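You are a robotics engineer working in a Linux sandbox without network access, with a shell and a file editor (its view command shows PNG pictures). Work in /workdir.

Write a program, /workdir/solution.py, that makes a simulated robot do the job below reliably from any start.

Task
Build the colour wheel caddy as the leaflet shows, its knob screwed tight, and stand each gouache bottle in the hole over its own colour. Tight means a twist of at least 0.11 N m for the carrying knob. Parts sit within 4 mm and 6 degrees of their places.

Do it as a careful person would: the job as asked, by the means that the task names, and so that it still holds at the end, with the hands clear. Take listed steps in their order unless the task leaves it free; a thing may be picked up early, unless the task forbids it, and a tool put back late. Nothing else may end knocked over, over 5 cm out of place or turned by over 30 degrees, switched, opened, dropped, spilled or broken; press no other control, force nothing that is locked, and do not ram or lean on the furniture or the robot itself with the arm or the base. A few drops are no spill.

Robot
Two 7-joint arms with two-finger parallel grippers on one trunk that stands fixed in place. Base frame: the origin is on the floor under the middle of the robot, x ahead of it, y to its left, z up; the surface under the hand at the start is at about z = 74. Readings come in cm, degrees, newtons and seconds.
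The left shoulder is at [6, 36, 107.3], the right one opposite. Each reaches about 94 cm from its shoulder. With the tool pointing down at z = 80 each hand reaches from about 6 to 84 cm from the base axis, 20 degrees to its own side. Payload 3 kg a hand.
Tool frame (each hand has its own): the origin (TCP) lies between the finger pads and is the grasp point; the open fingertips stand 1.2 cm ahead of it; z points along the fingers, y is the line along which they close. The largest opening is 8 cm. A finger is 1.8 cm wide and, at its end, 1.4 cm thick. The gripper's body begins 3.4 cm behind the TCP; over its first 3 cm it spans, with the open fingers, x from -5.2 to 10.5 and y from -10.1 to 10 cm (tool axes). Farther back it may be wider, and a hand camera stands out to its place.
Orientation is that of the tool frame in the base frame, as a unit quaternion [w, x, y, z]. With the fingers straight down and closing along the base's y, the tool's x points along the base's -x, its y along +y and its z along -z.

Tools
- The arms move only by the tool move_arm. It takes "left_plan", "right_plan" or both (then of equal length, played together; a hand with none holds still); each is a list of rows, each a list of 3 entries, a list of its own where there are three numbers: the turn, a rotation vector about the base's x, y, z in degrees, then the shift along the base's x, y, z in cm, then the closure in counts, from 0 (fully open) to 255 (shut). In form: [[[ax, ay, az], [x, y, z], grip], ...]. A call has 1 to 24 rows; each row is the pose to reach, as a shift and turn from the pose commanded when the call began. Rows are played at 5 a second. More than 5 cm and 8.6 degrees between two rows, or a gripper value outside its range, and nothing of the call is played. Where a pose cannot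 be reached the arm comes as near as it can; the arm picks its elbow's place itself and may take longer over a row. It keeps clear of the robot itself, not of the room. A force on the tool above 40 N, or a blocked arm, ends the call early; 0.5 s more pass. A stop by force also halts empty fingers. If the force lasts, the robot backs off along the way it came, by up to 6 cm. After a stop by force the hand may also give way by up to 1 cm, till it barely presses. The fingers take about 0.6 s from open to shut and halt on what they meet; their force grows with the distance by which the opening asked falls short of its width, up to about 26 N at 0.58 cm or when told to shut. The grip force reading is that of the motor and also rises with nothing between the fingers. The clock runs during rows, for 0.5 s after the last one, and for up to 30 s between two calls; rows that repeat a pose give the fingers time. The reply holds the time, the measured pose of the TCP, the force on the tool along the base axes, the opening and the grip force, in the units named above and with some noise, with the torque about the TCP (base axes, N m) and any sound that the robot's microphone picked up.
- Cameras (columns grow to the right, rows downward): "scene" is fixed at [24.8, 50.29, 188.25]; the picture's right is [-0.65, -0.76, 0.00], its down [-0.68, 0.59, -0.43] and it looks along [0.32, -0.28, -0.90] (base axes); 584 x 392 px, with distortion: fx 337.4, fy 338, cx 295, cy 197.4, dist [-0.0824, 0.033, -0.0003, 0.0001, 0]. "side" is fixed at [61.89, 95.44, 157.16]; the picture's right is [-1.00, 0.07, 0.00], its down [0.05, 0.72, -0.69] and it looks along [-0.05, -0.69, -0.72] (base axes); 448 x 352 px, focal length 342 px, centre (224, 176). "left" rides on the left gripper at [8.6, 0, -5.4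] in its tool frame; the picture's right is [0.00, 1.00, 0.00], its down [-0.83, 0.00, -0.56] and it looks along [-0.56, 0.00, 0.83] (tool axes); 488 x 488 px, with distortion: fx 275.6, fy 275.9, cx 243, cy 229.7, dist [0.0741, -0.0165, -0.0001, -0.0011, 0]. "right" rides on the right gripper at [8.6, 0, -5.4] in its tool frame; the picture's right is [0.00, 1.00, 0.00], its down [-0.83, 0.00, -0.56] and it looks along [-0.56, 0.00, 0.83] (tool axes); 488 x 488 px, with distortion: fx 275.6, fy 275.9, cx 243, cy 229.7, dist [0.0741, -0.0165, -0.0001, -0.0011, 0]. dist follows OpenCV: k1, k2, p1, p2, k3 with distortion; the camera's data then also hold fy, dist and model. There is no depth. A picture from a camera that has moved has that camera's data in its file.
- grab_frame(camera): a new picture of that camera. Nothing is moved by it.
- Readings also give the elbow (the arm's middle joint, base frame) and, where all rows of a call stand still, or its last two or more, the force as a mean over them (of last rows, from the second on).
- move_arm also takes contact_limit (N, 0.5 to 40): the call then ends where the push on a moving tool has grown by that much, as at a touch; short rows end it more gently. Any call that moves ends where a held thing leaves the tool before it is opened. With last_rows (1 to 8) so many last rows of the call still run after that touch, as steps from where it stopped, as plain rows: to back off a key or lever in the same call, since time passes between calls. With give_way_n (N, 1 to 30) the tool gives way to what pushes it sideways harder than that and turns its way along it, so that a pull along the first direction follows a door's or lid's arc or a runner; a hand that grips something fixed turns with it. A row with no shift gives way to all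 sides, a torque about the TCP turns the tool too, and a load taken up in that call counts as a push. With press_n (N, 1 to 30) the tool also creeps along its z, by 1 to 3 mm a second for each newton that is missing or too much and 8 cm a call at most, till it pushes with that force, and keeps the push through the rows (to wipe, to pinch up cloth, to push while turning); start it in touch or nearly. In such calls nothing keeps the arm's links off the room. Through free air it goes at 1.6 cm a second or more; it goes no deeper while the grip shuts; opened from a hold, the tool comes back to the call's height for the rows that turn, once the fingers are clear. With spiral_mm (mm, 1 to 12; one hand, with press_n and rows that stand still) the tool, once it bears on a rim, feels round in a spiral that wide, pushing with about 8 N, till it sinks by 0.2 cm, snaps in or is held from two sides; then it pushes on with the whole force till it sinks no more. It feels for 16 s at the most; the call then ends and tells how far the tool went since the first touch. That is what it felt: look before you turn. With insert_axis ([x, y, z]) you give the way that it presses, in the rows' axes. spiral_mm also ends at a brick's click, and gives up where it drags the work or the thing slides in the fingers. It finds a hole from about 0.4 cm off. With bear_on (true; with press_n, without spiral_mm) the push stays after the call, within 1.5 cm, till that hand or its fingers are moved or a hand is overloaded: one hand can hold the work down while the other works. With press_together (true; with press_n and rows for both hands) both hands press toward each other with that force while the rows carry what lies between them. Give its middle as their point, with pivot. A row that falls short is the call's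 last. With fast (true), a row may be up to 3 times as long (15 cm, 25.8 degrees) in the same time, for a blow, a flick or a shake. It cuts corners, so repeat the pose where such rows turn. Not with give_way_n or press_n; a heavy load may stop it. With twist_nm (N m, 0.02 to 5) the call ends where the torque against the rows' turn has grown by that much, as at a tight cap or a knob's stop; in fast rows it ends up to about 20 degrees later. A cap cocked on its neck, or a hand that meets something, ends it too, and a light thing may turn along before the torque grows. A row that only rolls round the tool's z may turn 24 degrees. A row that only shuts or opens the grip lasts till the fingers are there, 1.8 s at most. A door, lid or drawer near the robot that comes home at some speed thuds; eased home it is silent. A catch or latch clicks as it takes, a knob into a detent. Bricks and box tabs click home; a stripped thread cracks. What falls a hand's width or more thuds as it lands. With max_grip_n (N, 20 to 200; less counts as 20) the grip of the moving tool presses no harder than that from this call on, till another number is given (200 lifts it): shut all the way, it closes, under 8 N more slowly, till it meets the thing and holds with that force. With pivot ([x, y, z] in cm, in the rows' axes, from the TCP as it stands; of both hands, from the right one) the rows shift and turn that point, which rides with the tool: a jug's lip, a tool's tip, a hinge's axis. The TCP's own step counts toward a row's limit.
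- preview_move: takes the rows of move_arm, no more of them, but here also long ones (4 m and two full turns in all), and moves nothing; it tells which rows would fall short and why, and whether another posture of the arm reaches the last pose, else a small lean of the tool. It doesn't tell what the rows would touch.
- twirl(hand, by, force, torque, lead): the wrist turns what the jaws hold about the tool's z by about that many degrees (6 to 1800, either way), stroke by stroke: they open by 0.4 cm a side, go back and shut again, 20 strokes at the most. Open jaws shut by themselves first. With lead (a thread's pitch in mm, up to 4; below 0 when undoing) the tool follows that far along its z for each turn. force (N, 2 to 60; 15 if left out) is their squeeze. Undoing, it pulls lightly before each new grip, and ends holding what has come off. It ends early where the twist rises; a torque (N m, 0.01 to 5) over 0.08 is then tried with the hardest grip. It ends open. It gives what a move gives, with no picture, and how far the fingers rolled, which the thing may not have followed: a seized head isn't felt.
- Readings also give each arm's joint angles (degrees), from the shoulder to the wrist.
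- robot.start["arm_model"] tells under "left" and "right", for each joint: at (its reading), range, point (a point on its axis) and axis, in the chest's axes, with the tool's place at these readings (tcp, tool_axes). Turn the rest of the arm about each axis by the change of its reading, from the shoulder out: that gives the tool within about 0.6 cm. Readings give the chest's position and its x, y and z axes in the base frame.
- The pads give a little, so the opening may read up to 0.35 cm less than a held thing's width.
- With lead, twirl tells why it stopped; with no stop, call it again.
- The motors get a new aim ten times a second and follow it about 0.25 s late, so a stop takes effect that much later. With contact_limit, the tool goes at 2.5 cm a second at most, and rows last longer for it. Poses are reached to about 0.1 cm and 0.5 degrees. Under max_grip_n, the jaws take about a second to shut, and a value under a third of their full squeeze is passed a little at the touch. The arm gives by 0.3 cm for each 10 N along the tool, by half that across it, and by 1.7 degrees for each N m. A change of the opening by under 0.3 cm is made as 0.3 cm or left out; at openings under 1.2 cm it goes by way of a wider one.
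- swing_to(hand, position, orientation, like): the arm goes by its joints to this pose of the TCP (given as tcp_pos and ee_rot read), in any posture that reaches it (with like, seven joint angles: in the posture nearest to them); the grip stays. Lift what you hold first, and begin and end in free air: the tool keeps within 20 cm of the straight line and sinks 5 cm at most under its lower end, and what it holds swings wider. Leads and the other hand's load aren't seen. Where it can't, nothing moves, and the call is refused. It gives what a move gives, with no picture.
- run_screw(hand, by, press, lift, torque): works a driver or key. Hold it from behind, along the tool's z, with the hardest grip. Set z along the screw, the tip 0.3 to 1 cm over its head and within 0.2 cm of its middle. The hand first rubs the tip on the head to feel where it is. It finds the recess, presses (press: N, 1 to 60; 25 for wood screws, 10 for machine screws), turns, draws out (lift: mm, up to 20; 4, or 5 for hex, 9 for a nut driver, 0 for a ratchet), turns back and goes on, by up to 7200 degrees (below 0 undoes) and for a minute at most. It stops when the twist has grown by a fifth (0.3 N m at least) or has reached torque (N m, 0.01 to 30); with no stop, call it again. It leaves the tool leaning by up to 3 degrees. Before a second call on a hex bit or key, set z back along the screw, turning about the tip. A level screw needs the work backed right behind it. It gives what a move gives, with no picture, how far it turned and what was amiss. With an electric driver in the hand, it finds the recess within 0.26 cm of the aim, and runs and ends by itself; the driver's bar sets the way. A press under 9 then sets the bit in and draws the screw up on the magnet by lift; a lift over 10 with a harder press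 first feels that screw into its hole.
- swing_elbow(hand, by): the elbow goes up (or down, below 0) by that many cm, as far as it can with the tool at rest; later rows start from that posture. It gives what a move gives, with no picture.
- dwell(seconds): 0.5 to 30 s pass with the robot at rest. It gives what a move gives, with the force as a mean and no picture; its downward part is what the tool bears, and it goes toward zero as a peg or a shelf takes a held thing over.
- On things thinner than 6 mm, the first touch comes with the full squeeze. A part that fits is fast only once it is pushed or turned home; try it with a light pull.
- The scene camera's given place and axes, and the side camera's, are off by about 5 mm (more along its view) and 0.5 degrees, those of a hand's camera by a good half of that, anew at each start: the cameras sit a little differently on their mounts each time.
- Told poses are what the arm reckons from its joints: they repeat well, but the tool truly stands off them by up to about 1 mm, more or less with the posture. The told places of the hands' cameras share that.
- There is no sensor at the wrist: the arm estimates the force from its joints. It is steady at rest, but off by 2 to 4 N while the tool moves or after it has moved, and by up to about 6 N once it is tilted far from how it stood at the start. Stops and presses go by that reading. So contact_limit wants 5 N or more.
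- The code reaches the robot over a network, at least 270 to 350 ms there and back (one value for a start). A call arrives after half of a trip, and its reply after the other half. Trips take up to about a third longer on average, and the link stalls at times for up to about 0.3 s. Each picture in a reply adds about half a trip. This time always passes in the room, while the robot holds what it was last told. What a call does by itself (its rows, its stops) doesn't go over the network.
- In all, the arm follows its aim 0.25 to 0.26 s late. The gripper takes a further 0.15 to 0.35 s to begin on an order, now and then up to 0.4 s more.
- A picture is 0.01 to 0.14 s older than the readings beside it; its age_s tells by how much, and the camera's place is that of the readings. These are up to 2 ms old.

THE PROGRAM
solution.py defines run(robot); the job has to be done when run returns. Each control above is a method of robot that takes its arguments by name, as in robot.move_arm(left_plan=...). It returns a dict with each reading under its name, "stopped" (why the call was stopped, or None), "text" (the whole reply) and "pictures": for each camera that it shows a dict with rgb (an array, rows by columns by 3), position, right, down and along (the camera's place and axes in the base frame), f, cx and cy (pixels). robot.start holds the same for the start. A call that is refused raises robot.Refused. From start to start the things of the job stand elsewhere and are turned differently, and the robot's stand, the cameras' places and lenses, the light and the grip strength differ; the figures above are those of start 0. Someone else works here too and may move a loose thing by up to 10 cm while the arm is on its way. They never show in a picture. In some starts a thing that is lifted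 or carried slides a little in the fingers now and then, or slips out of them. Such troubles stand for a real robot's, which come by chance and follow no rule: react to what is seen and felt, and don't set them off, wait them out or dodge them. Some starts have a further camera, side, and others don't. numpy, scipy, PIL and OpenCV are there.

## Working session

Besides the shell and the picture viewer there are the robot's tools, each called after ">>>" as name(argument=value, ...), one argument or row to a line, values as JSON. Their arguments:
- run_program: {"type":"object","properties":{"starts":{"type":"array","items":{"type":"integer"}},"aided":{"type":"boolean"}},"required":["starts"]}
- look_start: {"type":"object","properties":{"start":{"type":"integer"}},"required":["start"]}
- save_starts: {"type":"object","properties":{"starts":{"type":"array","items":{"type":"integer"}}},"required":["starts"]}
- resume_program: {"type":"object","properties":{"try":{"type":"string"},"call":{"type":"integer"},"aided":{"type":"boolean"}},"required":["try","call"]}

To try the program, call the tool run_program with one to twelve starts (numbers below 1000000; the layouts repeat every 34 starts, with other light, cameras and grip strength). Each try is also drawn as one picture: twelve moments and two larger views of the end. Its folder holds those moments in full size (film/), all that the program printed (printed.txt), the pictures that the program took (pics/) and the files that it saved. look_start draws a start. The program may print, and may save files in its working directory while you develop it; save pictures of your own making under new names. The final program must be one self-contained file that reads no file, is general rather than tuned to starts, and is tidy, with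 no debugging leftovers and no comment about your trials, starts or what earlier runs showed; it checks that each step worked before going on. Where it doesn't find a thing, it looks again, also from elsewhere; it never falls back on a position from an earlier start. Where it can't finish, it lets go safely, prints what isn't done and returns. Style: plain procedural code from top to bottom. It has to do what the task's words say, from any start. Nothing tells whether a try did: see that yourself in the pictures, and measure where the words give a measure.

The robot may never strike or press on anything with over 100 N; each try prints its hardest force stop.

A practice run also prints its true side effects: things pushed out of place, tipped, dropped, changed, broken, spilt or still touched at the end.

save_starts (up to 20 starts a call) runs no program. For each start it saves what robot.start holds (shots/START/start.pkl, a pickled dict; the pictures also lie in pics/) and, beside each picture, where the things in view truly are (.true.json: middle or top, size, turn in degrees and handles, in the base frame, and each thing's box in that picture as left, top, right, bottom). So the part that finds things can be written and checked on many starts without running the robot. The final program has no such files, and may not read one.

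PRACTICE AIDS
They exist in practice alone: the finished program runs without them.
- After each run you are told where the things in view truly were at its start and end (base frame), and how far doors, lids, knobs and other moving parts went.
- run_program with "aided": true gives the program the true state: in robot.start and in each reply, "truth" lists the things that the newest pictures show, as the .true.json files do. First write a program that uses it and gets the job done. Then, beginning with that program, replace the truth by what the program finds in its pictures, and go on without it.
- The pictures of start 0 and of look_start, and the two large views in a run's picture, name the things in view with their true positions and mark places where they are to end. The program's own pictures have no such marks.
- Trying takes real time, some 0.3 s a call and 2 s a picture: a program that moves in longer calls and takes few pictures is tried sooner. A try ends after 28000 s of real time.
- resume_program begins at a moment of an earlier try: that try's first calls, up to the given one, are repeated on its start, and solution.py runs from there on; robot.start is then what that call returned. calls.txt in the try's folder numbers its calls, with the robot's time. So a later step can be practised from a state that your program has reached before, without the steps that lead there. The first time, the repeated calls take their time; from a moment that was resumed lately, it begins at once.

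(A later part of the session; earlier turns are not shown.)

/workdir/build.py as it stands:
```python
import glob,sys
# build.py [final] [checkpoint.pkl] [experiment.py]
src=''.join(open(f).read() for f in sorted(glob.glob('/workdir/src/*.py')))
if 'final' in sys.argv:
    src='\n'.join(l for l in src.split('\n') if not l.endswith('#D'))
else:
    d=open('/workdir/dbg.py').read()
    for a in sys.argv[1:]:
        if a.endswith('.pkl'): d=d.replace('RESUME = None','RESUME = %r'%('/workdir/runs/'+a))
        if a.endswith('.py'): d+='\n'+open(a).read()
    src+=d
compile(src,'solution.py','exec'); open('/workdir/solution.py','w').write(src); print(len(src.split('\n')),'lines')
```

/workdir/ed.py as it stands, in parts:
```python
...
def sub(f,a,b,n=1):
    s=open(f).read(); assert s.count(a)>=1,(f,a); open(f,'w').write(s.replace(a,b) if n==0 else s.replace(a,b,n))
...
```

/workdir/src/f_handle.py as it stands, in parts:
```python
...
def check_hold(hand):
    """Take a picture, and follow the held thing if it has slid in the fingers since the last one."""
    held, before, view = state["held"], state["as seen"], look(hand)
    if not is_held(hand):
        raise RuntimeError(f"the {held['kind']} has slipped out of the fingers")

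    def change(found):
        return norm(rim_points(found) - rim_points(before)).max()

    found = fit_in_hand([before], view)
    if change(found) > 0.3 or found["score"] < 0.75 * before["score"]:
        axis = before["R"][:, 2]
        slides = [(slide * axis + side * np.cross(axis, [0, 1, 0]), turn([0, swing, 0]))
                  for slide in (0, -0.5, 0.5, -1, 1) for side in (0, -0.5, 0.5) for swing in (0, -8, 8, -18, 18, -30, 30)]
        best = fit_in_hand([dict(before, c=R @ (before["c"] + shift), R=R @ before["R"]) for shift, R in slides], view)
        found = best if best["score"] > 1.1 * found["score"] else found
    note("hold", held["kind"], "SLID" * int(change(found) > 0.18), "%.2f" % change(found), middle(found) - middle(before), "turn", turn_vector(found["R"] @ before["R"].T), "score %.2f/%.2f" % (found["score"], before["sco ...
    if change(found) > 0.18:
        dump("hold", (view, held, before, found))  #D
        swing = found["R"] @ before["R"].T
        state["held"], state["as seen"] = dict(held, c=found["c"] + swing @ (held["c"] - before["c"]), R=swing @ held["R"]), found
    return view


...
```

```bash
cd /workdir && cat src/g_run.py dbg.py ed.py lg.py pm.py off.py
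```

```text
# ---------------------------------------------------------------- the job

def inspect(thing):
    """Look closely at a thing that lies or is in doubt; false if it is not there."""
    views = look_at(middle(thing), 3, height=22)
    dump("inspect", (views, thing))  #D
    if views and not (follow(thing, views) and (thing["kind"] != "pillar" or thing["score"] > 0.45)):
        if thing["kind"] == "pillar":
            state["no pillar"].append(middle(thing))
        forget(thing)
        take_stock(views)
        return False
    if thing["kind"] == "bottle":
        thing["covered"] = mean_likeness(side_colours(thing, views, others(thing), 5.5, 7), thing["paint"]) < 0.6
    thing["inspected"] = True
    return True


def blockers(thing, slot):
    """The fewest loose things that have to go before a thing can be taken."""
    near = sorted((t for t in state["loose"] if t is not thing and t["kind"] != "plate" and norm(middle(t) - middle(thing)) < 25),
                  key=lambda t: -norm(middle(t) - middle(thing)))
    if not plan_for(thing, slot, near):
        return []
    for other in list(near):
        fewer = [t for t in near if t is not other]
        if fewer and plan_for(thing, slot, fewer):
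            near = fewer
    return near


def next_move(slots):
    """A thing and a plan that bring one of the slots nearer to being filled."""
    wanted = [(t, slot) for slot in slots[:1 if slots[0] in PILLARS else None] for t in loose(kind_of(slot)) if t.get("paint", slot) == slot]
    wanted.sort(key=lambda pair: (pair[0].get("misses", 0) // 2, not pair[0].get("moves"), not is_upright(pair[0]), pair[0]["score"] < 0.6))
    for thing, slot in wanted:
        if not thing.get("inspected") and (not is_upright(thing) or thing["score"] < 0.6) and not inspect(thing):
            return None, None
        plan = plan_for(thing, slot)
        if plan:
            return thing, plan
    for thing, slot in wanted:
        for other in blockers(thing, slot):
            for candidate in [other] + blockers(other, None) * (not plan_for(other, None)):
                plan = plan_for(candidate, None)
                if plan:
                    return candidate, plan
    if not lacking(kind_of(slots[0])):
        raise RuntimeError(f"there is no way to bring the {kind_of(slots[0])} to its place")
    search(kind_of(slots[0]))
    return None, None


def carry_out(thing, plan):
    hand, goal = plan["hand"], plan["goal"]
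    note("PLAN", thing["kind"], thing.get("paint"), middle(thing), "tilt %.0f" % tilt(thing), hand, plan["hold"], "cost %.1f" % plan["cost"], goal.get("slot"), goal["c"], tilt(goal).round())  #D
    state["doubt"] = middle(thing)
    thing["misses"] = thing.get("misses", 0) + 1
    take(thing, plan)
    state["doubt"], state["held"]["misses"] = None, 0
    lift(hand)
    check_hold(hand)
    if "slot" in goal:
        put_in(hand, goal["slot"])
    else:
        set_down(hand, goal)


def recover():
    """After a mishap: free the hand, then see anew how the caddy and the things around the mishap are."""
    hand = max(HANDS, key=lambda h: norm(pose(h)[0] - park_place(h)))
    place = pose(hand)[0] if state["doubt"] is None else state["doubt"]
    if is_held(hand):
        put_aside(hand)
    state["held"], state["doubt"] = None, None
    views = look_at(flat(place) + state["desk"] * UP, 4, height=31)
    views += check_caddy()
    take_stock(views, dropped=True)
    dump("recover", views)  #D


def build():
    """Work through the leaflet's steps, going back to any part that turns out not to sit."""
    mishaps, troubled, checked = 0, False, 0
    for _ in range(90):
        if checkpoint(state["built"][-1:]):  #D
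            return  #D
        done = next((k for k, step in enumerate(STEPS) if not set(step) <= set(state["built"])), len(STEPS))
        try:
            if troubled:
                recover()
                troubled = False
            elif done > 2 and not state["tight"]:
                tighten()
            elif done in (1, len(STEPS)) and checked != done:
                check_caddy()
                checked = done
            elif done == len(STEPS):
                return
            else:
                thing, plan = next_move([slot for slot in STEPS[done] if slot not in state["built"]])
                checked = min(checked, done)
                if plan:
                    carry_out(thing, plan)
        except (RuntimeError, state["robot"].Refused) as mishap:
            print("Mishap:", mishap)
            note("MISHAP", mishap, "at call", DBG["n"], loud=1)  #D
            mishaps, troubled = mishaps + 1, True
        if mishaps > MISHAP_LIMIT or state["surveys"] > 8:
            return


def finish():
    """Let go of anything that is still held, and take both hands clear."""
    for hand in sorted(HANDS, key=lambda h: -norm(pose(h)[0] - park_place(h))):
        try:
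            if is_held(hand) and state["held"]["hand"] == hand:
                move(hand, flat(pose(hand)[0]) + state["desk"] * UP, step=0.4, contact_limit=6)
                let_go(hand, 7)
            park(hand)
        except (RuntimeError, state["robot"].Refused) as mishap:
            print("Mishap:", mishap)


def run(robot):
    state.update(robot=robot, reading=robot.start, held=None, base=None, doubt=None, loose=[], built=[], tight=False, surveys=0,
                 desk=DESK_HEIGHT, scale=0.97, cloth=np.zeros(GRID.shape[:2], np.float32),
                 eye={h: np.zeros(6) for h in HANDS}, calibrated={h: False for h in HANDS}, grip={h: 0 for h in HANDS},
                 white={h: np.array([215.0, 195, 170]) for h in HANDS})
    state["no pillar"] = []
    if resume(robot):  #D
        return build(), finish(), report()  #D
    state.update(arms=robot.start["arm_model"], chest=np.array(robot.start["chest position"]))
    try:
        set_up()
        build()
    except (RuntimeError, robot.Refused) as mishap:
        print("Mishap:", mishap)
    finish()
    missing = [slot for slot in SLOTS if slot not in state["built"]]
    missing += ["the knob's tightening"] * (not state["tight"])
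    print("Not done: " + ", ".join(missing) if missing else "The caddy is built and filled.")
    report()  #D

# ---- development aids
import pickle, time, os
np.set_printoptions(precision=2, suppress=True, linewidth=200)
DBG = dict(n=0, log=None, truth=[], dumps=0, t0=time.time())
RESUME = None


def note(*a, brief=0, count=0, loud=0):
    if DBG["log"] is None:
        DBG["log"] = open("log.txt", "w", buffering=1)
    r = state.get("reading", {})
    if brief or count:
        DBG["n"] += 1
    if brief:
        h = a[1].get("hand") or DBG.get("hand", "left")
        a = (*a, *[x for h in HANDS if norm(np.array(r[h + "_tcp_pos"]) - park_place(h)) > 2 for x in (h[0], r[h + "_tcp_pos"], "F", r.get(h + "_mean force", r[h + "_wrist_force"]), "w", r[h + "_gripper_width"])], "STOP " + str(r["stopped"]) if r["stopped"] else "",
             {k: v for k, v in r.items() if not k.startswith(("left_", "right_", "chest", "left joints", "right joints", "stopped")) and k not in ("t", "text", "truth", "pictures", "stopped")} or "")
    line = "%4d t%6.1f r%4.0f " % (DBG["n"], r.get("t", 0), time.time() - DBG["t0"]) + " ".join(str(x) for x in a).replace("np.float64", "").replace("np.int64", "").replace("array", "")
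    DBG["log"].write(line + "\n")
    if loud > 1:
        print(line)


def truth_error(t):
    c = [x for x in DBG["truth"] if t["kind"] in x["name"]]
    if not c:
        return ""
    m = middle(t) + state["scale"] * {"plate": 0.5, "base": 2.6}.get(t["kind"], 0) * t["R"][:, 2]
    x = min(c, key=lambda x: norm(m - x["centre"]))
    return "TRUE[%s e%s tilt %.1f/%s]" % (x["name"].split()[0], m - x["centre"], tilt(t), x["tilt"])


def small(v):
    if isinstance(v, dict) and "image" in v:
        return dict({k: x for k, x in v.items() if k not in ("mask", "masked")}, image=np.round(v["image"]).astype(np.uint8))
    return type(v)(small(x) for x in v) if isinstance(v, (list, tuple)) else v


def dump(tag, data):
    DBG["dumps"] += 1
    pickle.dump((small(data), {k: v for k, v in state.items() if k not in ("robot", "cloth")}, DBG["truth"]), open("d_%s_%04d.pkl" % (tag, DBG["n"]), "wb"))


def checkpoint(tag):
    note("CHECKPOINT", tag)
    pickle.dump(({k: (np.float16(v) if k == "cloth" else v) for k, v in state.items() if k != "robot"}, DBG["n"]), open("c_%04d.pkl" % DBG["n"], "wb"))
    DBG.setdefault("tags", []).append(tag)
    return DBG["tags"][-10:] == [tag] * 10


def resume(robot):
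    grab = robot.grab_frame
    DBG["truth"] = robot.start.get("truth", [])

    def spy(**k):
        r = grab(**k)
        new = DBG["new"] = r.get("truth", [])
        DBG["truth"] = new + [x for x in DBG["truth"] if not any(x["name"] == y["name"] and ("pillar" not in x["name"] or norm(np.array(x["centre"]) - y["centre"]) < 6) for y in new)]
        return r
    robot.grab_frame = spy
    if RESUME:
        st, DBG["n"] = pickle.load(open(RESUME, "rb"))
        state.update(st, cloth=np.float32(st["cloth"]))
    return RESUME


def from_dump(robot, path):
    resume(robot)
    data, st, DBG["truth"] = pickle.load(open("/workdir/runs/" + path, "rb"))
    state.update(st, robot=robot, cloth=np.zeros(GRID.shape[:2], np.float32))
    if "left_tcp_pos" in robot.start:
        state["reading"] = robot.start
    return data


def tr(kind, near):
    x = min([x for x in DBG["new"] if kind in x["name"]] + [dict(centre=[0, 0, 0], tilt=99)], key=lambda x: norm(np.array(x["centre"]) - near))
    return x["centre"], x["tilt"]


def brief(*kinds):
    return " ".join("%s%s/%s/%s" % (x["name"].split()[-1][:3], x["centre"], x["tilt"], x.get("turn", x.get("yaw"))) for k in kinds for x in DBG["new"] if k in x["name"])


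def report():
    print("built", len(state["built"]), "calls", DBG["n"], "real %.0f" % (time.time() - DBG["t0"]))
A,B,C,D,E_,F,G=['/workdir/src/'+x for x in 'a_head.py b_vision.py c_find.py d_arm.py e_stock.py f_handle.py g_run.py'.split()]
def sub(f,a,b,n=1):
    s=open(f).read(); assert s.count(a)>=1,(f,a); open(f,'w').write(s.replace(a,b) if n==0 else s.replace(a,b,n))
import re
def span(s,name):
    a=s.index('\ndef %s('%name)+1; m=re.search(r'\n\n\n(?=def |# ---)',s[a:]); return a,(a+m.start()+1 if m else len(s.rstrip('\n'))+1)
def fn(f,name,new):
    s=open(f).read(); a,b=span(s,name); new=new.strip('\n')+'\n'
    open(f,'w').write(s[:a]+new+s[b:] if new.strip() else s[:a]+s[b+2:])
def show(f,name):
    s=open(f).read(); a,b=span(s,name); print(s[a:b])
import sys,re
# lg.py run from to [all]
run,a,b=sys.argv[1],int(sys.argv[2]),int(sys.argv[3]); allv=len(sys.argv)>4
for l in open(f'/workdir/runs/{run}/log.txt'):
    try: n=int(l[:5])
    except: print(l.rstrip()[:200]); continue
    if not a<=n<=b: continue
    w=l[19:]
    if not allv and re.search(r'^ ?(look|swing_to|travel|move_arm \{\}|release cost|stock)',w.strip()) and 'STOP' not in l and 'heard' not in l: continue
    l=re.sub(r'(STOP )?stopped in row (\d+) \((\w+) hand\): the force on the tool changed by as much as was asked; the commanded pose now lies on the row.s line, as far along as the tool got',r'TOUCH\2',l)
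    l=re.sub(r' t *[\d.]+ r *\d+','',l,count=1); l=re.sub(r'\[ +','[',re.sub(r' +',' ',l))
    print(l.rstrip()[:230])
import sys,cv2,numpy as np
# pm.py run out x0 y0 x1 y1 zoom names...
run=sys.argv[1]; x0,y0,x1,y1=map(int,sys.argv[2:6]); z=float(sys.argv[6]); ims=[]
import glob
for n in sys.argv[7:]:
    f=glob.glob(f'/workdir/runs/{run}/pics/{n}*.png')[0]
    im=cv2.resize(cv2.imread(f)[y0:y1,x0:x1],None,fx=z,fy=z,interpolation=cv2.INTER_CUBIC); cv2.putText(im,n,(3,14),0,.5,(255,255,255)); ims.append(im)
c=min(len(ims),max(1,1300//ims[0].shape[1]))
while len(ims)%c: ims.append(0*ims[0])
cv2.imwrite('/workdir/v/m.png',np.vstack([np.hstack(ims[i:i+c]) for i in range(0,len(ims),c)]))
import glob,pickle,sys,time
import numpy as np, cv2
from mont import mont
from truth import short
np.set_printoptions(precision=2,suppress=True,linewidth=170)
for f in sorted(glob.glob('/workdir/src/*.py')): exec(compile(open(f).read(),f,'exec'))
exec(open('/workdir/dbg.py').read())
def note(*a,**k):
    if LOUD[0]: print(*a)
LOUD=[0]
def dump(*a): pass
def fresh():
    state.clear(); state.update(scale=0.97,eye={h:np.zeros(6) for h in HANDS},calibrated={h:False for h in HANDS})
def old(s):
    D=pickle.load(open(f'/workdir/runs/008_start{s}/views.pkl','rb')); fresh()
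    return {k:make_view(v,v['hand'],v['width']) for k,v in D['V'].items()},D['truth']
def bgr(v): return np.clip(v['image'],0,255).astype(np.uint8)[:,:,::-1].copy()
def overlay(things,v,z=2,solids=(),crop=None):
    im=cv2.resize(bgr(v),None,fx=z,fy=z,interpolation=cv2.INTER_CUBIC); U=[]
    for t in things:
        p,_=visible_outline(t,v,solids)
        for u in project(v,point_on(t,p)): cv2.circle(im,tuple(np.round(u*z+(z-1)/2).astype(int)),1,(255,0,255),-1)
    if crop:
        u=(project(v,middle(things[0]))*z).astype(int); im=cv2.copyMakeBorder(im,crop,crop,crop,crop,0); u=np.clip(u,0,488*z); im=im[u[1]:u[1]+2*crop,u[0]:u[0]+2*crop]
    return im
def tget(T,n): return [t for t in T if n in t['name']]
def oldcal(s):
    V,T=old(s); c=pickle.load(open('/workdir/cal.pkl','rb'))[s]
    state.update(eye=c['eye'],scale=c['scale'],calibrated={h:True for h in HANDS}); return V,T,c['base']
def rect(v,t,w=3,lo=-1,hi=11,res=50):
    a=t['R'][:,2]; n=unit(np.cross(a,camera(v)[0]-middle(t))); s=state['scale']
    Z,X=np.meshgrid(np.arange(hi*res,lo*res,-1)/res,np.arange(-w*res,w*res)/res,indexing='ij')
    im=np.clip(sample(v['image'],project(v,t['c']+s*(Z[...,None]*a+X[...,None]*n)),cv2.INTER_CUBIC),0,255).astype(np.uint8)[:,:,::-1].copy()
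    for z in range(lo,hi+1):
        y=int((hi-z)*res); cv2.line(im,(0,y),(25,y),(0,255,255),1); cv2.line(im,(2*w*res-25,y),(2*w*res,y),(0,255,255),1); cv2.putText(im,str(z),(27,y+4),0,.4,(0,255,255))
    for x in np.arange(-w,w,.5): cv2.line(im,(int((x+w)*res),0),(int((x+w)*res),12),(0,255,255),1)
    return im
def axes_for(a): return turn_onto(UP,unit(a)) if angle_between(a,UP)<179 else turn([180,0,0])
def start_state():
    state.update(desk=74.0,white={h:np.array([215.,195,170]) for h in HANDS})
def boot(V):
    start_state(); vs=[v for k,v in V.items() if k!='up']
    b=find_base(vs)
    for h in HANDS: b=calibrate(h,[v for v in vs if v['hand']==h],b,h=='left')
    state['desk']=b['c'][2]-2.2*state['scale']-.6
    vs=[v for k,v in V.items() if k[0] in 'LR']
    find_furniture(vs); return vs,b
def err(t,T):
    c=[x for x in T if t['kind'] in x['name']]; m=middle(t)+(.5*UP if t['kind']=='plate' else 0)
    x=min(c,key=lambda x:norm(m-x['centre'])); e=m-x['centre']
    return '%s e%s tilt %.0f/%d sc %.2f'%(short(x['name']),e,tilt(t),x['tilt'],t['score']) if norm(e)<2 else 'FALSE %s tilt %.0f sc %.2f'%(m,tilt(t),t['score'])
def allthings(s):
    V,T=old(s); vs,b=boot(V); th=[b]; th+=find_plate(vs,th); th+=find_standing_bottles(vs,th)
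    for t in tget(T,'bottle'):
        if t['tilt']>5: th+=find_lying_bottle(vs,th,t['name'].split()[0])
    th+=find_knob(vs,th); th+=find_pillars(vs,th)[:4]
    return V,T,vs,th

def big(v):
    if isinstance(v,dict) and 'image' in v: return dict(v,image=np.float32(v['image']))
    return type(v)(big(x) for x in v) if isinstance(v,(list,tuple)) else v
def load(p):
    d,st,T=pickle.load(open('/workdir/runs/'+p,'rb')); state.clear(); state.update(st,cloth=np.zeros(GRID.shape[:2],np.float32)); DBG['truth']=T; return big(d)
def save(ims,c=4):
    while len(ims)%c: ims=ims+[0*ims[0]]
    cv2.imwrite('/workdir/v/m.png',np.vstack([np.hstack(ims[i:i+c]) for i in range(0,len(ims),c)]))
```

```bash
cd /workdir && python3 build.py 015_start7/c_0240.pkl && ls runs
```

```text
1912 lines
003_start0
004_start0
005_start0
006_start0
007_start0
008_start0
008_start11
008_start16
008_start19
008_start28
008_start7
009_start7
010_start7
011_start7
012_start7
013_start7
014_start7
015_start7
016_start7
017_start7
018_start7
019_start7
020_start7
```

>>> resume_program(
  try="015_start7",
  call=240,
  aided=true,
)

```text
start 7: the program ran to its end; ended at 1309 s after 523 calls; force stops 0; side effects: none; picture: runs/021_start7/film.png
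truly, at the start (base frame, cm): colour wheel base middle [64.3, 10.0, 79.2], turned -85.0 degrees; spacer pillar middle [40.2, 43.8, 76.7], turned -158.0 degrees; spacer pillar middle [58.9, 23.0, 77.3], turned -179.0 degrees; spacer pillar middle [57.3, 46.9, 77.3], turned -55.0 degrees; spacer pillar middle [42.4, 16.0, 76.7], turned 7.0 degrees; guide plate middle [66.7, 36.3, 75.6], turned -85.0 degrees; red gouache bottle middle [66.4, -24.8, 79.4], turned 128.0 degrees; orange gouache bottle middle [81.8, 7.6, 79.4], turned 77.0 degrees; yellow gouache bottle middle [68.8, -17.3, 79.4], turned 72.0 degrees; green gouache bottle middle [93.0, -23.2, 75.5], turned -82.0 degrees; teal gouache bottle middle [63.2, -8.8, 79.4], turned -85.0 degrees; blue gouache bottle middle [80.5, 2.0, 79.4], turned 174.0 degrees; purple gouache bottle middle [75.3, -34.2, 76.9], turned -161.0 degrees; pink gouache bottle middle [74.4, -12.7, 79.4], turned 69.0 degrees; carrying knob middle [51.6, -11.0, 75.9], turned -143.0 degrees; painted t-shirt middle [76.8, -43.1, 76.8], its own corners (two of the hem, then the upper outer ends) [[75.6, -35.1, 74.0], [76.7, -42.6, 74.1], [67.5, -48.8, 74.0], [83.9, -36.7, 74.0]], the middle of its top edge [75.4, -51.5, 74.4], 20% lying open
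truly, at the end (base frame, cm): colour wheel base middle [64.4, 10.0, 79.2], turned -82.0 degrees; spacer pillar middle [67.1, 8.0, 78.6], turned 149.0 degrees; spacer pillar middle [61.8, 12.0, 78.6], turned 68.0 degrees; spacer pillar middle [66.5, 12.7, 78.6], turned 69.0 degrees; guide plate middle [64.5, 9.9, 81.7], turned -82.0 degrees; red gouache bottle middle [71.1, 10.8, 80.7], turned -46.0 degrees; orange gouache bottle middle [68.4, 15.2, 80.7], turned -90.0 degrees; yellow gouache bottle middle [63.5, 16.5, 80.7], turned 51.0 degrees; green gouache bottle middle [59.1, 14.0, 80.7], turned 8.0 degrees; teal gouache bottle middle [57.8, 9.1, 80.7], turned -82.0 degrees; blue gouache bottle middle [60.3, 4.7, 80.7], turned -159.0 degrees; purple gouache bottle middle [65.3, 3.3, 80.7], turned 38.0 degrees; pink gouache bottle middle [69.8, 6.0, 80.7], turned 137.0 degrees; carrying knob middle [64.4, 10.0, 85.9], turned 176.0 degrees
 367 t 611.3 r 320 hold bottle SLID 0.19 [-0.08  0.    0.04] turn [ 0.04  1.06 -0.01] score 0.67/0.60 w 0.00 TRUE[yellow e[-0.    0.06  0.03] tilt 0.2/0]
Mishap: the left arm's swing was stopped (stopped (left hand): the held thing left the tool; the commanded pose is now the measured one)
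 503 t 860.4 r 596 hold bottle SLID 0.20 [-0.11 -0.01  0.01] turn [-0.07  1.09  0.11] score 0.63/0.62 w 0.00 TRUE[green e[ 0.   -0.04 -0.06] tilt 90.0/92]
 550 t 934.5 r 666 hold bottle SLID 0.20 [-0.14 -0.01  0.13] turn [ 0.08 -0.03  0.03] score 0.67/0.69 w 0.00 TRUE[green e[ 0.02 -0.03  0.02] tilt 0.1/0]
built 14 calls 763 real 1066
```

View /workdir/runs/021_start7/film.png

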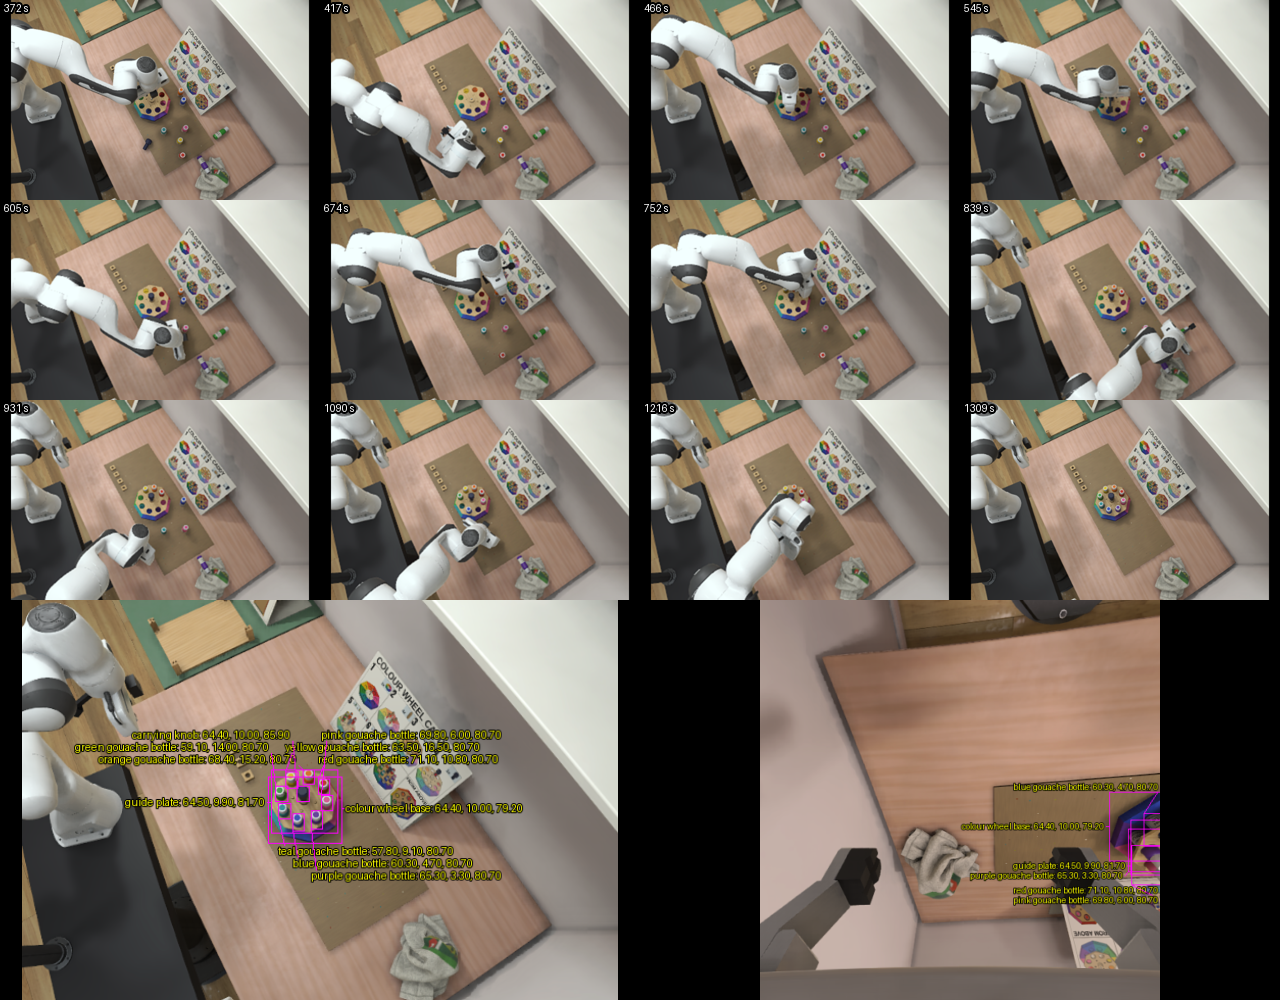

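```bash
cd /workdir && python3 lg.py 021_start7 240 800 | grep -E "PLAN|MISHAP|feel|SLID|seated|stroke|STOP|touch down" | cut -c1-210
```

```text
 247 PLAN knob None [51.76 -11.17 75.88] tilt 72 left ((5.1, 68, 0.15, 2.0), (180)) cost 6.8 None [44. 0. 73.85] 0.0
 268 touch down [0.03 0.01 0.07]
 272 PLAN knob None [43.94 -0.08 76.91] tilt 0 left ((5.2, 0, 0, 1.8), (270)) cost 0.0 knob [64.33 10. 82.77] 0.0
 295 feel [0. 0. 0.] at [-0. 0.08 0.52] tool [-0.07 0.02] [-0.1, 1.0, 1.9]
 296 stroke 135.0 False kno[64.4, 9.9, 88.4]/0/-37.0 bas[64.3, 10.0, 79.2]/0/-85.0
 302 seated? knob [0.05 0.03 0.68] tilt 0.9 score 0.70 100 TRUE[carrying e[0.03 0.05 0.13] tilt 0.9/0]
 309 stroke 270.0 False kno[64.4, 10.0, 86.5]/0/-172.0 bas[64.4, 10.0, 79.2]/0/-85.0
 316 stroke 270.0 False kno[64.4, 10.0, 86.4]/0/-82.0 bas[64.4, 10.0, 79.2]/0/-85.0
 323 stroke 270.0 False kno[64.4, 10.0, 86.4]/0/8.0 bas[64.4, 10.0, 79.2]/0/-85.0
 330 stroke 270.0 False kno[64.4, 10.0, 86.3]/0/99.0 bas[64.4, 10.0, 79.2]/0/-85.0
 337 stroke 270.0 False kno[64.4, 10.0, 86.2]/0/-171.0 bas[64.4, 10.0, 79.2]/0/-85.0
 344 stroke 270.0 False kno[64.4, 10.0, 86.1]/0/-81.0 bas[64.4, 10.0, 79.2]/0/-85.0
 351 move_arm {'press_n': 10, 'twist_nm': 0.3} l [64.45, 10.03, 88.0] F [-0.7, 0.1, 2.3] w 3.51 STOP stopped in row 19 (left hand): the torque grew by the amount asked; the commanded pose is now the measured on
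 352 move_arm {'press_n': 14, 'twist_nm': 0.3} l [64.44, 10.02, 88.0] F [-1.0, 2.0, 2.2] w 3.51 STOP stopped in row 3 (left hand): the torque grew by the amount asked; the commanded pose is now the measured one
 352 stroke 191.9586439312085 True kno[64.4, 10.0, 86.0]/0/9.0 bas[64.4, 10.0, 79.2]/0/-85.0
 355 PLAN bottle yellow [68.77 -17.38 79.4 ] tilt 0 left ((9.0, -20, 0, 1.8), (345)) cost 1.6 yellow [63.83 16.64 75.8 ] 0.0
 367 hold bottle SLID 0.19 [-0.08 0. 0.04] turn [0.04 1.06 -0.01] score 0.67/0.60 w 0.00 TRUE[yellow e[-0. 0.06 0.03] tilt 0.2/0]
 380 feel [0. 0. 0.] at [-0.03 -0.01 0.05] tool [-0.02 -0.03] [-0.4, -0.2, 2.4]
 386 seated? yellow [0.02 -0.06 -0.03] tilt 0.1 score 0.73 147 TRUE[yellow e[0.07 0.06 -0.04] tilt 0.1/0]
 386 PLAN bottle orange [81.84 7.66 79.32] tilt 0 left ((9.0, -20, 0, 1.8), (330)) cost 1.7 orange [68.49 15.32 75.76] 0.0
 400 swing_to {'hand': 'left'} l [79.8, 9.26, 95.59] F [1.5, 0.3, 2.1] w 0.0 STOP stopped (left hand): the held thing left the tool; the commanded pose is now the measured one {'heard': 'thud'}
 400 MISHAP the left arm's swing was stopped (stopped (left hand): the held thing left the tool; the commanded pose is now the measured one) at call 400
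 415 seated? yellow [0.02 -0.06 -0.02] tilt 0.2 score 0.81 225 TRUE[yellow e[0.04 0.1 -0.04] tilt 0.2/0]
 415 PLAN bottle orange [80.3 8.74 79.4 ] tilt 0 left ((9.0, -20, 0, 1.8), (330)) cost 1.4 orange [68.45 15.36 75.76] 0.0
 439 feel [0. 0. 0.] at [0.01 -0.07 -0.04] tool [-0. 0.07] [1.9, 3.1, 0.6]
 445 seated? orange [-0.06 -0.04 -0.04] tilt 0.1 score 0.73 149 TRUE[orange e[0.02 0.08 -0.03] tilt 0.1/0]
 445 PLAN bottle red [66.49 -24.83 79.36] tilt 0 left ((9.0, 20, 0, 1.8), (135)) cost 2.2 red [71.05 10.91 75.79] 0.0
 470 feel [0. 0. 0.] at [-0. 0.01 -0.01] tool [-0. 0.] [-0.2, 0.6, 0.7]
 476 seated? red [0.03 -0.05 -0.07] tilt 0.5 score 0.80 146 TRUE[red e[-0.02 0.08 -0.08] tilt 0.5/0]
 484 PLAN bottle green [92.95 -23.23 75.42] tilt 90 right ((2.6, 120, 0.5, 2.0), (180)) cost 10.1 None [48.92 -0. 75.4 ] 90.0
 503 hold bottle SLID 0.20 [-0.11 -0.01 0.01] turn [-0.07 1.09 0.11] score 0.63/0.62 w 0.00 TRUE[green e[0. -0.04 -0.06] tilt 90.0/92]
 506 touch down [-0.01 0.05 -0.04]
 510 PLAN bottle green [43.98 0.02 75.44] tilt 89 right ((5.9, 75, 0.5, 2.0), (180)) cost 6.0 None [44. -14. 73.85] 0.0
 533 touch down [0.08 -0.01 0.13]
 537 PLAN bottle green [44.13 -13.96 78.93] tilt 0 right ((9.0, 20, 0, 1.8), (30)) cost 1.4 green [59.14 14.07 75.77] 0.0
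 550 hold bottle SLID 0.20 [-0.14 -0.01 0.13] turn [0.08 -0.03 0.03] score 0.67/0.69 w 0.00 TRUE[green e[0.02 -0.03 0.02] tilt 0.1/0]
 563 feel [0. 0. 0.] at [-0.02 -0.02 -0.24] tool [0.03 0.02] [-1.8, -1.5, 0.7]
 569 seated? green [0. -0.03 0.01] tilt 0.1 score 0.81 145 TRUE[green e[0.04 -0.02 0.02] tilt 0.1/0]
 569 PLAN bottle pink [74.42 -12.6 79.38] tilt 0 right ((9.0, -20, 0, 1.8), (30)) cost 1.4 pink [69.73 5.92 75.79] 0.0
 594 feel [0. 0. 0.] at [0.03 0.02 -0.11] tool [0.02 -0.03] [-1.8, -0.6, 0.5]
 600 seated? pink [0.03 0.09 -0.1 ] tilt 0.5 score 0.69 152 TRUE[pink e[-0.07 0.02 -0.11] tilt 0.5/0]
 600 PLAN bottle blue [80.6 2.07 79.31] tilt 0 right ((9.0, -20, 0, 1.8), (15)) cost 1.4 blue [60.35 4.68 75.77] 0.0
 625 feel [0. 0. 0.] at [0. 0.01 -0.06] tool [0.01 0.01] [-1.8, -0.1, 1.0]
 631 seated? blue [-0. -0.02 -0.06] tilt 0.3 score 0.75 156 TRUE[blue e[0.07 -0.03 -0.1 ] tilt 0.3/0]
 631 PLAN bottle teal [63.35 -8.86 79.38] tilt 0 right ((9.55, -20, 0, 1.8), (30)) cost 2.4 teal [57.82 9.11 75.74] 0.0
 656 feel [0. 0. 0.] at [-0.01 0. -0.07] tool [-0. 0.] [-1.2, -0.6, 1.1]
 662 seated? teal [0.04 -0.02 -0.08] tilt 0.3 score 0.73 152 TRUE[teal e[0.05 -0.03 -0.14] tilt 0.3/0]
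 669 PLAN bottle purple [75.3 -34.26 76.8 ] tilt 71 right ((2.6, 90, 0.5, 2.0), (180)) cost 8.5 None [48.92 -0. 75.4 ] 90.0
 692 touch down [-0.02 -0.03 -0.01]
 696 PLAN bottle purple [44.05 0.01 75.25] tilt 92 right ((5.9, 75, 0.5, 2.0), (180)) cost 6.9 None [44. -14. 73.85] 0.0
 719 touch down [-0.04 -0.01 0.1 ]
 723 PLAN bottle purple [44.04 -14.01 78.93] tilt 0 right ((9.0, -20, 0, 1.8), (210)) cost 2.5 purple [65.3 3.36 75.72] 0.0
 749 feel [0. 0. 0.] at [0.01 0.02 -0.05] tool [0.02 -0.01] [-1.7, 0.4, -0.2]
 755 seated? purple [0.02 0.02 -0.08] tilt 0.4 score 0.72 156 TRUE[purple e[0.01 0.07 -0.1 ] tilt 0.4/0]
 762 seated? yellow [-0.01 -0.06 -0.03] tilt 0.3 score 0.78 213 TRUE[yellow e[0.02 0.02 -0.06] tilt 0.3/0]
 762 seated? orange [-0.01 -0.03 -0.04] tilt 0.0 score 0.80 218 TRUE[orange e[0.05 0.03 -0.07] tilt 0.0/0]
 762 seated? red [0.04 -0.05 -0.03] tilt 0.4 score 0.82 225 TRUE[red e[-0.05 0. -0.06] tilt 0.4/0]
 762 seated? green [-0.02 -0.01 -0.02] tilt 0.2 score 0.76 211 TRUE[green e[-0.01 0.01 -0.05] tilt 0.2/0]
 762 seated? pink [0.07 -0. -0.04] tilt 0.3 score 0.84 216 TRUE[pink e[-0.03 -0.08 -0.07] tilt 0.3/0]
 762 seated? blue [-0.03 -0.05 -0.02] tilt 0.2 score 0.82 216 TRUE[blue e[0.03 -0.07 -0.05] tilt 0.2/0]
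 762 seated? teal [-0. -0.05 -0.03] tilt 0.2 score 0.78 215 TRUE[teal e[-0.01 -0.05 -0.06] tilt 0.2/0]
 762 seated? purple [0.04 -0.06 -0.03] tilt 0.1 score 0.81 210 TRUE[purple e[0.03 0. -0.06] tilt 0.1/0]
```

```bash
cd /workdir && python3 - <<'E'
from ed import *
sub(F,', loud=2 * (change(found) > 0.18))  #D',')  #D')
E
python3 build.py
```

```text
1912 lines
```

>>> run_program(
  starts=[0,16,19,28],
  aided=true,
)

```text
start 0: the program ran to its end; ended at 833 s after 451 calls; force stops 0; side effects: none; picture: runs/022_start0/film.png
truly, at the start (base frame, cm): colour wheel base middle [62.1, 21.9, 79.4], turned 18.0 degrees; spacer pillar middle [35.8, 54.8, 76.8], turned 166.0 degrees; spacer pillar middle [41.1, 44.3, 76.8], turned -67.0 degrees; spacer pillar middle [32.6, 33.7, 76.8], turned 30.0 degrees; spacer pillar middle [44.1, 26.7, 74.8], turned 98.0 degrees; guide plate middle [66.3, 54.3, 75.7], turned -150.0 degrees; red gouache bottle middle [81.2, -5.7, 79.6], turned 145.0 degrees; orange gouache bottle middle [62.2, 5.6, 79.6], turned 154.0 degrees; yellow gouache bottle middle [65.2, -10.9, 79.6], turned 89.0 degrees; green gouache bottle middle [85.8, -18.5, 79.6], turned -27.0 degrees; teal gouache bottle middle [68.0, -28.1, 75.6], turned -175.0 degrees; blue gouache bottle middle [70.9, -0.8, 79.6], turned 101.0 degrees; purple gouache bottle middle [79.4, -11.9, 79.6], turned -36.0 degrees; pink gouache bottle middle [79.8, -26.4, 76.1], turned 15.0 degrees; carrying knob middle [59.3, -13.4, 76.2], turned 175.0 degrees; painted t-shirt middle [76.1, -34.2, 76.9], its own corners (two of the hem, then the upper outer ends) [[74.7, -26.2, 74.2], [76.3, -33.4, 74.1], [66.9, -40.1, 74.1], [83.1, -27.8, 74.1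]], the middle of its top edge [74.7, -42.8, 74.5], 21% lying open
truly, at the end (base frame, cm): colour wheel base middle [62.1, 21.9, 79.4], turned 18.0 degrees; spacer pillar middle [59.0, 23.5, 78.8], turned -86.0 degrees; spacer pillar middle [60.5, 18.9, 78.8], turned -179.0 degrees; spacer pillar middle [65.1, 20.4, 78.8], turned 12.0 degrees; spacer pillar middle [44.0, -4.0, 74.8], turned 90.0 degrees; guide plate middle [66.3, 54.3, 75.7], turned -150.0 degrees; red gouache bottle middle [81.2, -5.7, 79.6], turned 145.0 degrees; orange gouache bottle middle [62.2, 5.6, 79.6], turned 154.0 degrees; yellow gouache bottle middle [65.2, -10.9, 79.6], turned 89.0 degrees; green gouache bottle middle [85.8, -18.5, 79.6], turned -27.0 degrees; teal gouache bottle middle [68.0, -28.1, 75.6], turned -175.0 degrees; blue gouache bottle middle [70.9, -0.8, 79.6], turned 101.0 degrees; purple gouache bottle middle [79.4, -11.9, 79.6], turned -36.0 degrees; pink gouache bottle middle [79.8, -26.4, 76.1], turned 15.0 degrees; carrying knob middle [59.3, -13.9, 76.2], turned -127.0 degrees
Mishap: no clear way for the right hand
Mishap: no clear way for the right hand
Not done: pillar 4, plate, knob, green, yellow, orange, red, pink, purple, blue, teal, the knob's tightening
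built 3 calls 451 real 681

start 16: the program ran to its end; ended at 1490 s after 920 calls; force stops 1, the hardest at 50 N; side effects: none; picture: runs/022_start16/film.png
truly, at the start (base frame, cm): colour wheel base middle [77.1, -2.7, 78.2], turned -174.0 degrees; spacer pillar middle [62.6, 42.4, 75.8], turned -173.0 degrees; spacer pillar middle [64.2, 21.6, 76.4], turned 72.0 degrees; spacer pillar middle [56.5, 28.1, 75.8], turned 129.0 degrees; spacer pillar middle [57.1, 13.4, 76.4], turned 85.0 degrees; guide plate middle [77.6, 27.8, 74.8], turned -100.0 degrees; red gouache bottle middle [85.9, -24.5, 78.4], turned -156.0 degrees; orange gouache bottle middle [69.8, -19.4, 78.4], turned -63.0 degrees; yellow gouache bottle middle [80.2, -39.7, 77.9], turned 110.0 degrees; green gouache bottle middle [85.1, -29.8, 78.4], turned 65.0 degrees; teal gouache bottle middle [75.6, -25.7, 78.4], turned -119.0 degrees; blue gouache bottle middle [76.2, -19.6, 78.4], turned 24.0 degrees; purple gouache bottle middle [68.6, -32.6, 78.4], turned 83.0 degrees; pink gouache bottle middle [69.6, -26.6, 78.4], turned 134.0 degrees; carrying knob middle [56.9, -26.9, 75.3], turned -105.0 degrees; caddy project board middle [71.9, 1.3, 74.0], turned -92.0 degrees
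truly, at the end (base frame, cm): colour wheel base middle [78.0, -2.2, 78.2], turned -176.0 degrees; spacer pillar middle [80.3, -4.3, 77.7], turned 180.0 degrees; spacer pillar middle [75.8, -4.6, 77.7], turned -72.0 degrees; spacer pillar middle [80.0, 0.1, 77.7], turned 82.0 degrees; spacer pillar middle [75.6, -0.2, 77.7], turned 74.0 degrees; guide plate middle [78.0, -2.3, 80.5], turned -86.0 degrees; red gouache bottle middle [86.0, -24.5, 78.4], turned -156.0 degrees; orange gouache bottle middle [69.9, -19.4, 78.4], turned -63.0 degrees; yellow gouache bottle middle [38.1, -6.0, 77.9], turned 144.0 degrees; green gouache bottle middle [82.2, 2.6, 79.6], turned -133.0 degrees; teal gouache bottle middle [75.8, -25.7, 78.4], turned -119.0 degrees; blue gouache bottle middle [76.3, -19.6, 78.4], turned 24.0 degrees; purple gouache bottle middle [68.7, -32.5, 78.4], turned 83.0 degrees; pink gouache bottle middle [69.7, -26.6, 78.4], turned 134.0 degrees; carrying knob middle [78.0, -2.2, 84.6], turned 170.0 degrees
Mishap: the knob did not stay as it was set down
Mishap: the knob is not tight yet
Mishap: the rows must be a list of 1 to 24 entries
Not done: yellow, orange, red, pink, purple, blue, teal
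built 7 calls 919 real 1645

start 19: the program ran to its end; ended at 1093 s after 617 calls; force stops 0; side effects: none; picture: runs/022_start19/film.png
truly, at the start (base frame, cm): colour wheel base middle [65.8, 22.5, 78.6], turned 92.0 degrees; spacer pillar middle [44.4, 45.1, 76.0], turned 55.0 degrees; spacer pillar middle [51.4, 33.8, 76.6], turned -26.0 degrees; spacer pillar middle [49.5, 42.6, 76.6], turned 119.0 degrees; spacer pillar middle [60.9, 1.0, 76.6], turned -24.0 degrees; guide plate middle [68.2, 51.5, 74.9], turned 20.0 degrees; red gouache bottle middle [92.5, -19.6, 74.8], turned 93.0 degrees; orange gouache bottle middle [80.8, 15.2, 78.8], turned -43.0 degrees; yellow gouache bottle middle [91.7, -10.9, 74.8], turned 92.0 degrees; green gouache bottle middle [79.8, -31.8, 75.3], turned -85.0 degrees; teal gouache bottle middle [69.0, -7.4, 78.8], turned 113.0 degrees; blue gouache bottle middle [79.5, 2.7, 78.8], turned 5.0 degrees; purple gouache bottle middle [78.6, -6.9, 78.8], turned -89.0 degrees; pink gouache bottle middle [65.3, -20.6, 78.8], turned -23.0 degrees; carrying knob middle [44.0, -7.5, 74.8], turned -16.0 degrees; caddy project board middle [67.5, 14.9, 74.1], turned -87.0 degrees
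truly, at the end (base frame, cm): colour wheel base middle [66.0, 22.5, 78.6], turned 94.0 degrees; spacer pillar middle [63.8, 19.9, 78.0], turned 174.0 degrees; spacer pillar middle [68.2, 25.0, 78.0], turned 3.0 degrees; spacer pillar middle [68.5, 20.2, 78.0], turned 84.0 degrees; spacer pillar middle [63.4, 24.6, 78.0], turned -14.0 degrees; guide plate middle [66.0, 22.5, 81.0], turned 5.0 degrees; red gouache bottle middle [59.2, 21.9, 80.1], turned 99.0 degrees; orange gouache bottle middle [61.6, 17.3, 80.1], turned 65.0 degrees; yellow gouache bottle middle [91.7, -10.9, 74.8], turned 92.0 degrees; green gouache bottle middle [79.7, -31.8, 75.3], turned -66.0 degrees; teal gouache bottle middle [69.0, -7.4, 78.8], turned 113.0 degrees; blue gouache bottle middle [79.6, 2.7, 78.8], turned 5.0 degrees; purple gouache bottle middle [78.6, -7.0, 78.8], turned -89.0 degrees; pink gouache bottle middle [65.3, -20.6, 78.8], turned -23.0 degrees; carrying knob middle [66.0, 22.5, 85.4], turned -74.0 degrees
Mishap: the fingers met something by the bottle (stopped in row 4 (right hand): the force on the tool changed by as much as was asked; the commanded pose now lies on the row's line, as far along as the tool got)
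Mishap: the bottle is not where it was
Mishap: the bottle is not where it was
Mishap: the bottle is not where it was
Mishap: the bottle is not where it was
Not done: green, yellow, pink, purple, blue, teal
built 8 calls 617 real 1373

start 28: the program ran to its end; ended at 497 s after 287 calls; force stops 0; side effects: none; picture: runs/022_start28/film.png
truly, at the start (base frame, cm): colour wheel base middle [65.4, -4.9, 79.1], turned -95.0 degrees; spacer pillar middle [49.7, 37.0, 76.6], turned -99.0 degrees; spacer pillar middle [61.5, 36.6, 76.6], turned -32.0 degrees; spacer pillar middle [48.2, 18.6, 76.6], turned -155.0 degrees; spacer pillar middle [44.9, -17.2, 76.6], turned -29.0 degrees; guide plate middle [76.6, 25.0, 75.5], turned -6.0 degrees; red gouache bottle middle [64.9, -37.4, 79.3], turned 26.0 degrees; orange gouache bottle middle [69.4, -24.2, 79.3], turned -165.0 degrees; yellow gouache bottle middle [72.5, -35.2, 79.3], turned 62.0 degrees; green gouache bottle middle [61.7, -50.3, 75.4], turned -5.0 degrees; teal gouache bottle middle [61.2, -18.5, 79.3], turned 30.0 degrees; blue gouache bottle middle [82.2, -10.1, 79.3], turned 148.0 degrees; purple gouache bottle middle [80.9, -34.4, 79.3], turned -128.0 degrees; pink gouache bottle middle [64.9, -50.6, 76.1], turned 178.0 degrees; carrying knob middle [50.9, -28.9, 76.0], turned -79.0 degrees; painted t-shirt middle [68.1, -59.2, 76.7], its own corners (two of the hem, then the upper outer ends) [[68.5, -51.2, 73.9], [68.5, -58.7, 73.9], [58.0, -63.2, 73.9], [76.4, -54.3, 73.9]], the middle of its top edge [65.3, -67.3, 74.3], 20% lying open
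truly, at the end (base frame, cm): colour wheel base middle [65.5, -4.9, 79.1], turned -95.0 degrees; spacer pillar middle [62.9, -7.0, 78.5], turned 141.0 degrees; spacer pillar middle [67.6, -7.4, 78.5], turned -102.0 degrees; spacer pillar middle [63.3, -2.3, 78.5], turned 75.0 degrees; spacer pillar middle [68.0, -2.7, 78.5], turned -18.0 degrees; guide plate middle [65.5, -4.9, 81.6], turned -5.0 degrees; red gouache bottle middle [64.9, -37.4, 79.3], turned 26.0 degrees; orange gouache bottle middle [69.4, -24.2, 79.3], turned -165.0 degrees; yellow gouache bottle middle [72.5, -35.2, 79.3], turned 62.0 degrees; green gouache bottle middle [61.7, -50.3, 75.4], turned -5.0 degrees; teal gouache bottle middle [61.2, -18.5, 79.3], turned 30.0 degrees; blue gouache bottle middle [82.2, -10.1, 79.3], turned 148.0 degrees; purple gouache bottle middle [80.9, -34.4, 79.3], turned -128.0 degrees; pink gouache bottle middle [64.9, -50.6, 76.1], turned 178.0 degrees; carrying knob middle [50.7, -29.0, 76.0], turned -115.0 degrees
Mishap: no clear way for the right hand
Mishap: no clear way for the left hand
Mishap: no clear way for the left hand
Mishap: no clear way for the left hand
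Mishap: no clear way for the left hand
Mishap: no clear way for the left hand
Not done: knob, green, yellow, orange, red, pink, purple, blue, teal, the knob's tightening
built 5 calls 287 real 477
```

```bash
cd /workdir && cat > sm.sh <<'E'
#!/bin/bash
python3 lg.py $1 ${2:-0} ${3:-9999} | grep -E "PLAN|MISHAP|feel|SLID|NOT SEAT|STOP|heard" | grep -v "torque grew" | sed -e 's/ tool \[.*//' | cut -c1-${4:-170}
E
chmod +x sm.sh; ./sm.sh 022_start0; echo; ./sm.sh 022_start28
```

```text
 82 PLAN pillar None [35.77 54.76 76.84] tilt 0 left ((4.5, -30, 0, 1.8), (210)) cost 1.7 pillar 1 [59.04 23.51 76.04] 0.0
 106 feel [0. 0. 0.] at [-0.02 -0.02 -0.05]
 112 PLAN pillar None [32.59 33.74 76.8 ] tilt 0 right ((4.5, -30, 0, 1.8), (75)) cost 1.6 pillar 2 [60.47 18.94 76. ] 0.0
 113 MISHAP no clear way for the right hand at call 113
 128 PLAN pillar None [32.6 33.72 76.88] tilt 0 right ((4.5, -30, 0, 1.8), (75)) cost 1.6 pillar 2 [60.44 18.96 76.01] 0.0
 129 MISHAP no clear way for the right hand at call 129
 143 PLAN pillar None [41.03 44.29 76.89] tilt 0 left ((4.5, 30, 0, 1.8), (15)) cost 1.4 pillar 2 [60.46 18.96 76.02] 0.0
 166 feel [0. 0. 0.] at [0. 0.04 -0.05]
 179 PLAN pillar None [32.6 33.71 76.85] tilt 0 left ((4.2, 42, 0, 1.8), (0)) cost 1.3 pillar 3 [65.03 20.43 76.01] 0.0
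 202 feel [0. 0. 0.] at [-0.08 -0.02 -0.05]
 397 PLAN pillar None [44.07 26.74 74.79] tilt 91 left ((2.8, -90, 0.68, 2.0), (0)) cost 11.2 None [39.2 0. 74.79] 90.0
 422 PLAN pillar None [42.13 0. 74.7 ] tilt 89 left ((2.8, -90, 0.68, 2.0), (0)) cost 15.5 None [46.8 -4. 74.79] 90.0

 84 PLAN pillar None [44.94 -17.16 76.61] tilt 0 right ((4.5, 20, 0, 1.8), (30)) cost 1.5 pillar 1 [68.06 -2.7 75.75] 0.0
 107 feel [0. 0. 0.] at [0.05 0.01 -0.14]
 113 PLAN pillar None [48.28 18.7 76.53] tilt 0 right ((4.5, 30, 0, 1.8), (225)) cost 1.5 pillar 2 [63.31 -2.25 75.77] 0.0
 137 feel [0. 0. 0.] at [0.01 0.01 -0.09]
 143 PLAN pillar None [49.78 37.08 76.45] tilt 0 right ((4.5, -30, 0, 1.8), (60)) cost 1.7 pillar 3 [62.9 -7.02 75.76] 0.0
 144 MISHAP no clear way for the right hand at call 144
 159 PLAN pillar None [49.83 37.02 76.42] tilt 0 left ((4.5, 30, 0, 1.8), (0)) cost 1.3 pillar 3 [63. -6.99 75.67] 0.0
 182 feel [0. 0. 0.] at [-0. -0.01 0.74]
 186 feel [0. 0.08 0. ] at [-0. 0.04 0.06]
 192 PLAN pillar None [61.81 36.68 76.45] tilt 0 left ((4.5, 10, 0, 1.8), (0)) cost 2.7 pillar 4 [67.77 -7.39 75.76] 0.0
 216 feel [0. 0. 0.] at [-0.03 -0.02 -0.04]
 229 PLAN plate None [76.72 25.12 75.01] tilt 0 left ((1.25, 0, 0, 1.6), (180)) cost 0.9 plate [65.57 -4.83 81.01] 0.0
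 252 feel [0. 0. 0.] at [0. -0.01 -0.02]
 265 PLAN knob None [50.48 -29.08 75.95] tilt 80 left ((5.1, 68, 0.45, 2.0), (180)) cost 6.4 None [44. 0. 73.77] 0.0
 280 MISHAP no clear way for the left hand at call 280
 280 MISHAP no clear way for the left hand at call 280
 280 MISHAP no clear way for the left hand at call 280
 280 MISHAP no clear way for the left hand at call 280
 280 MISHAP no clear way for the left hand at call 280
```

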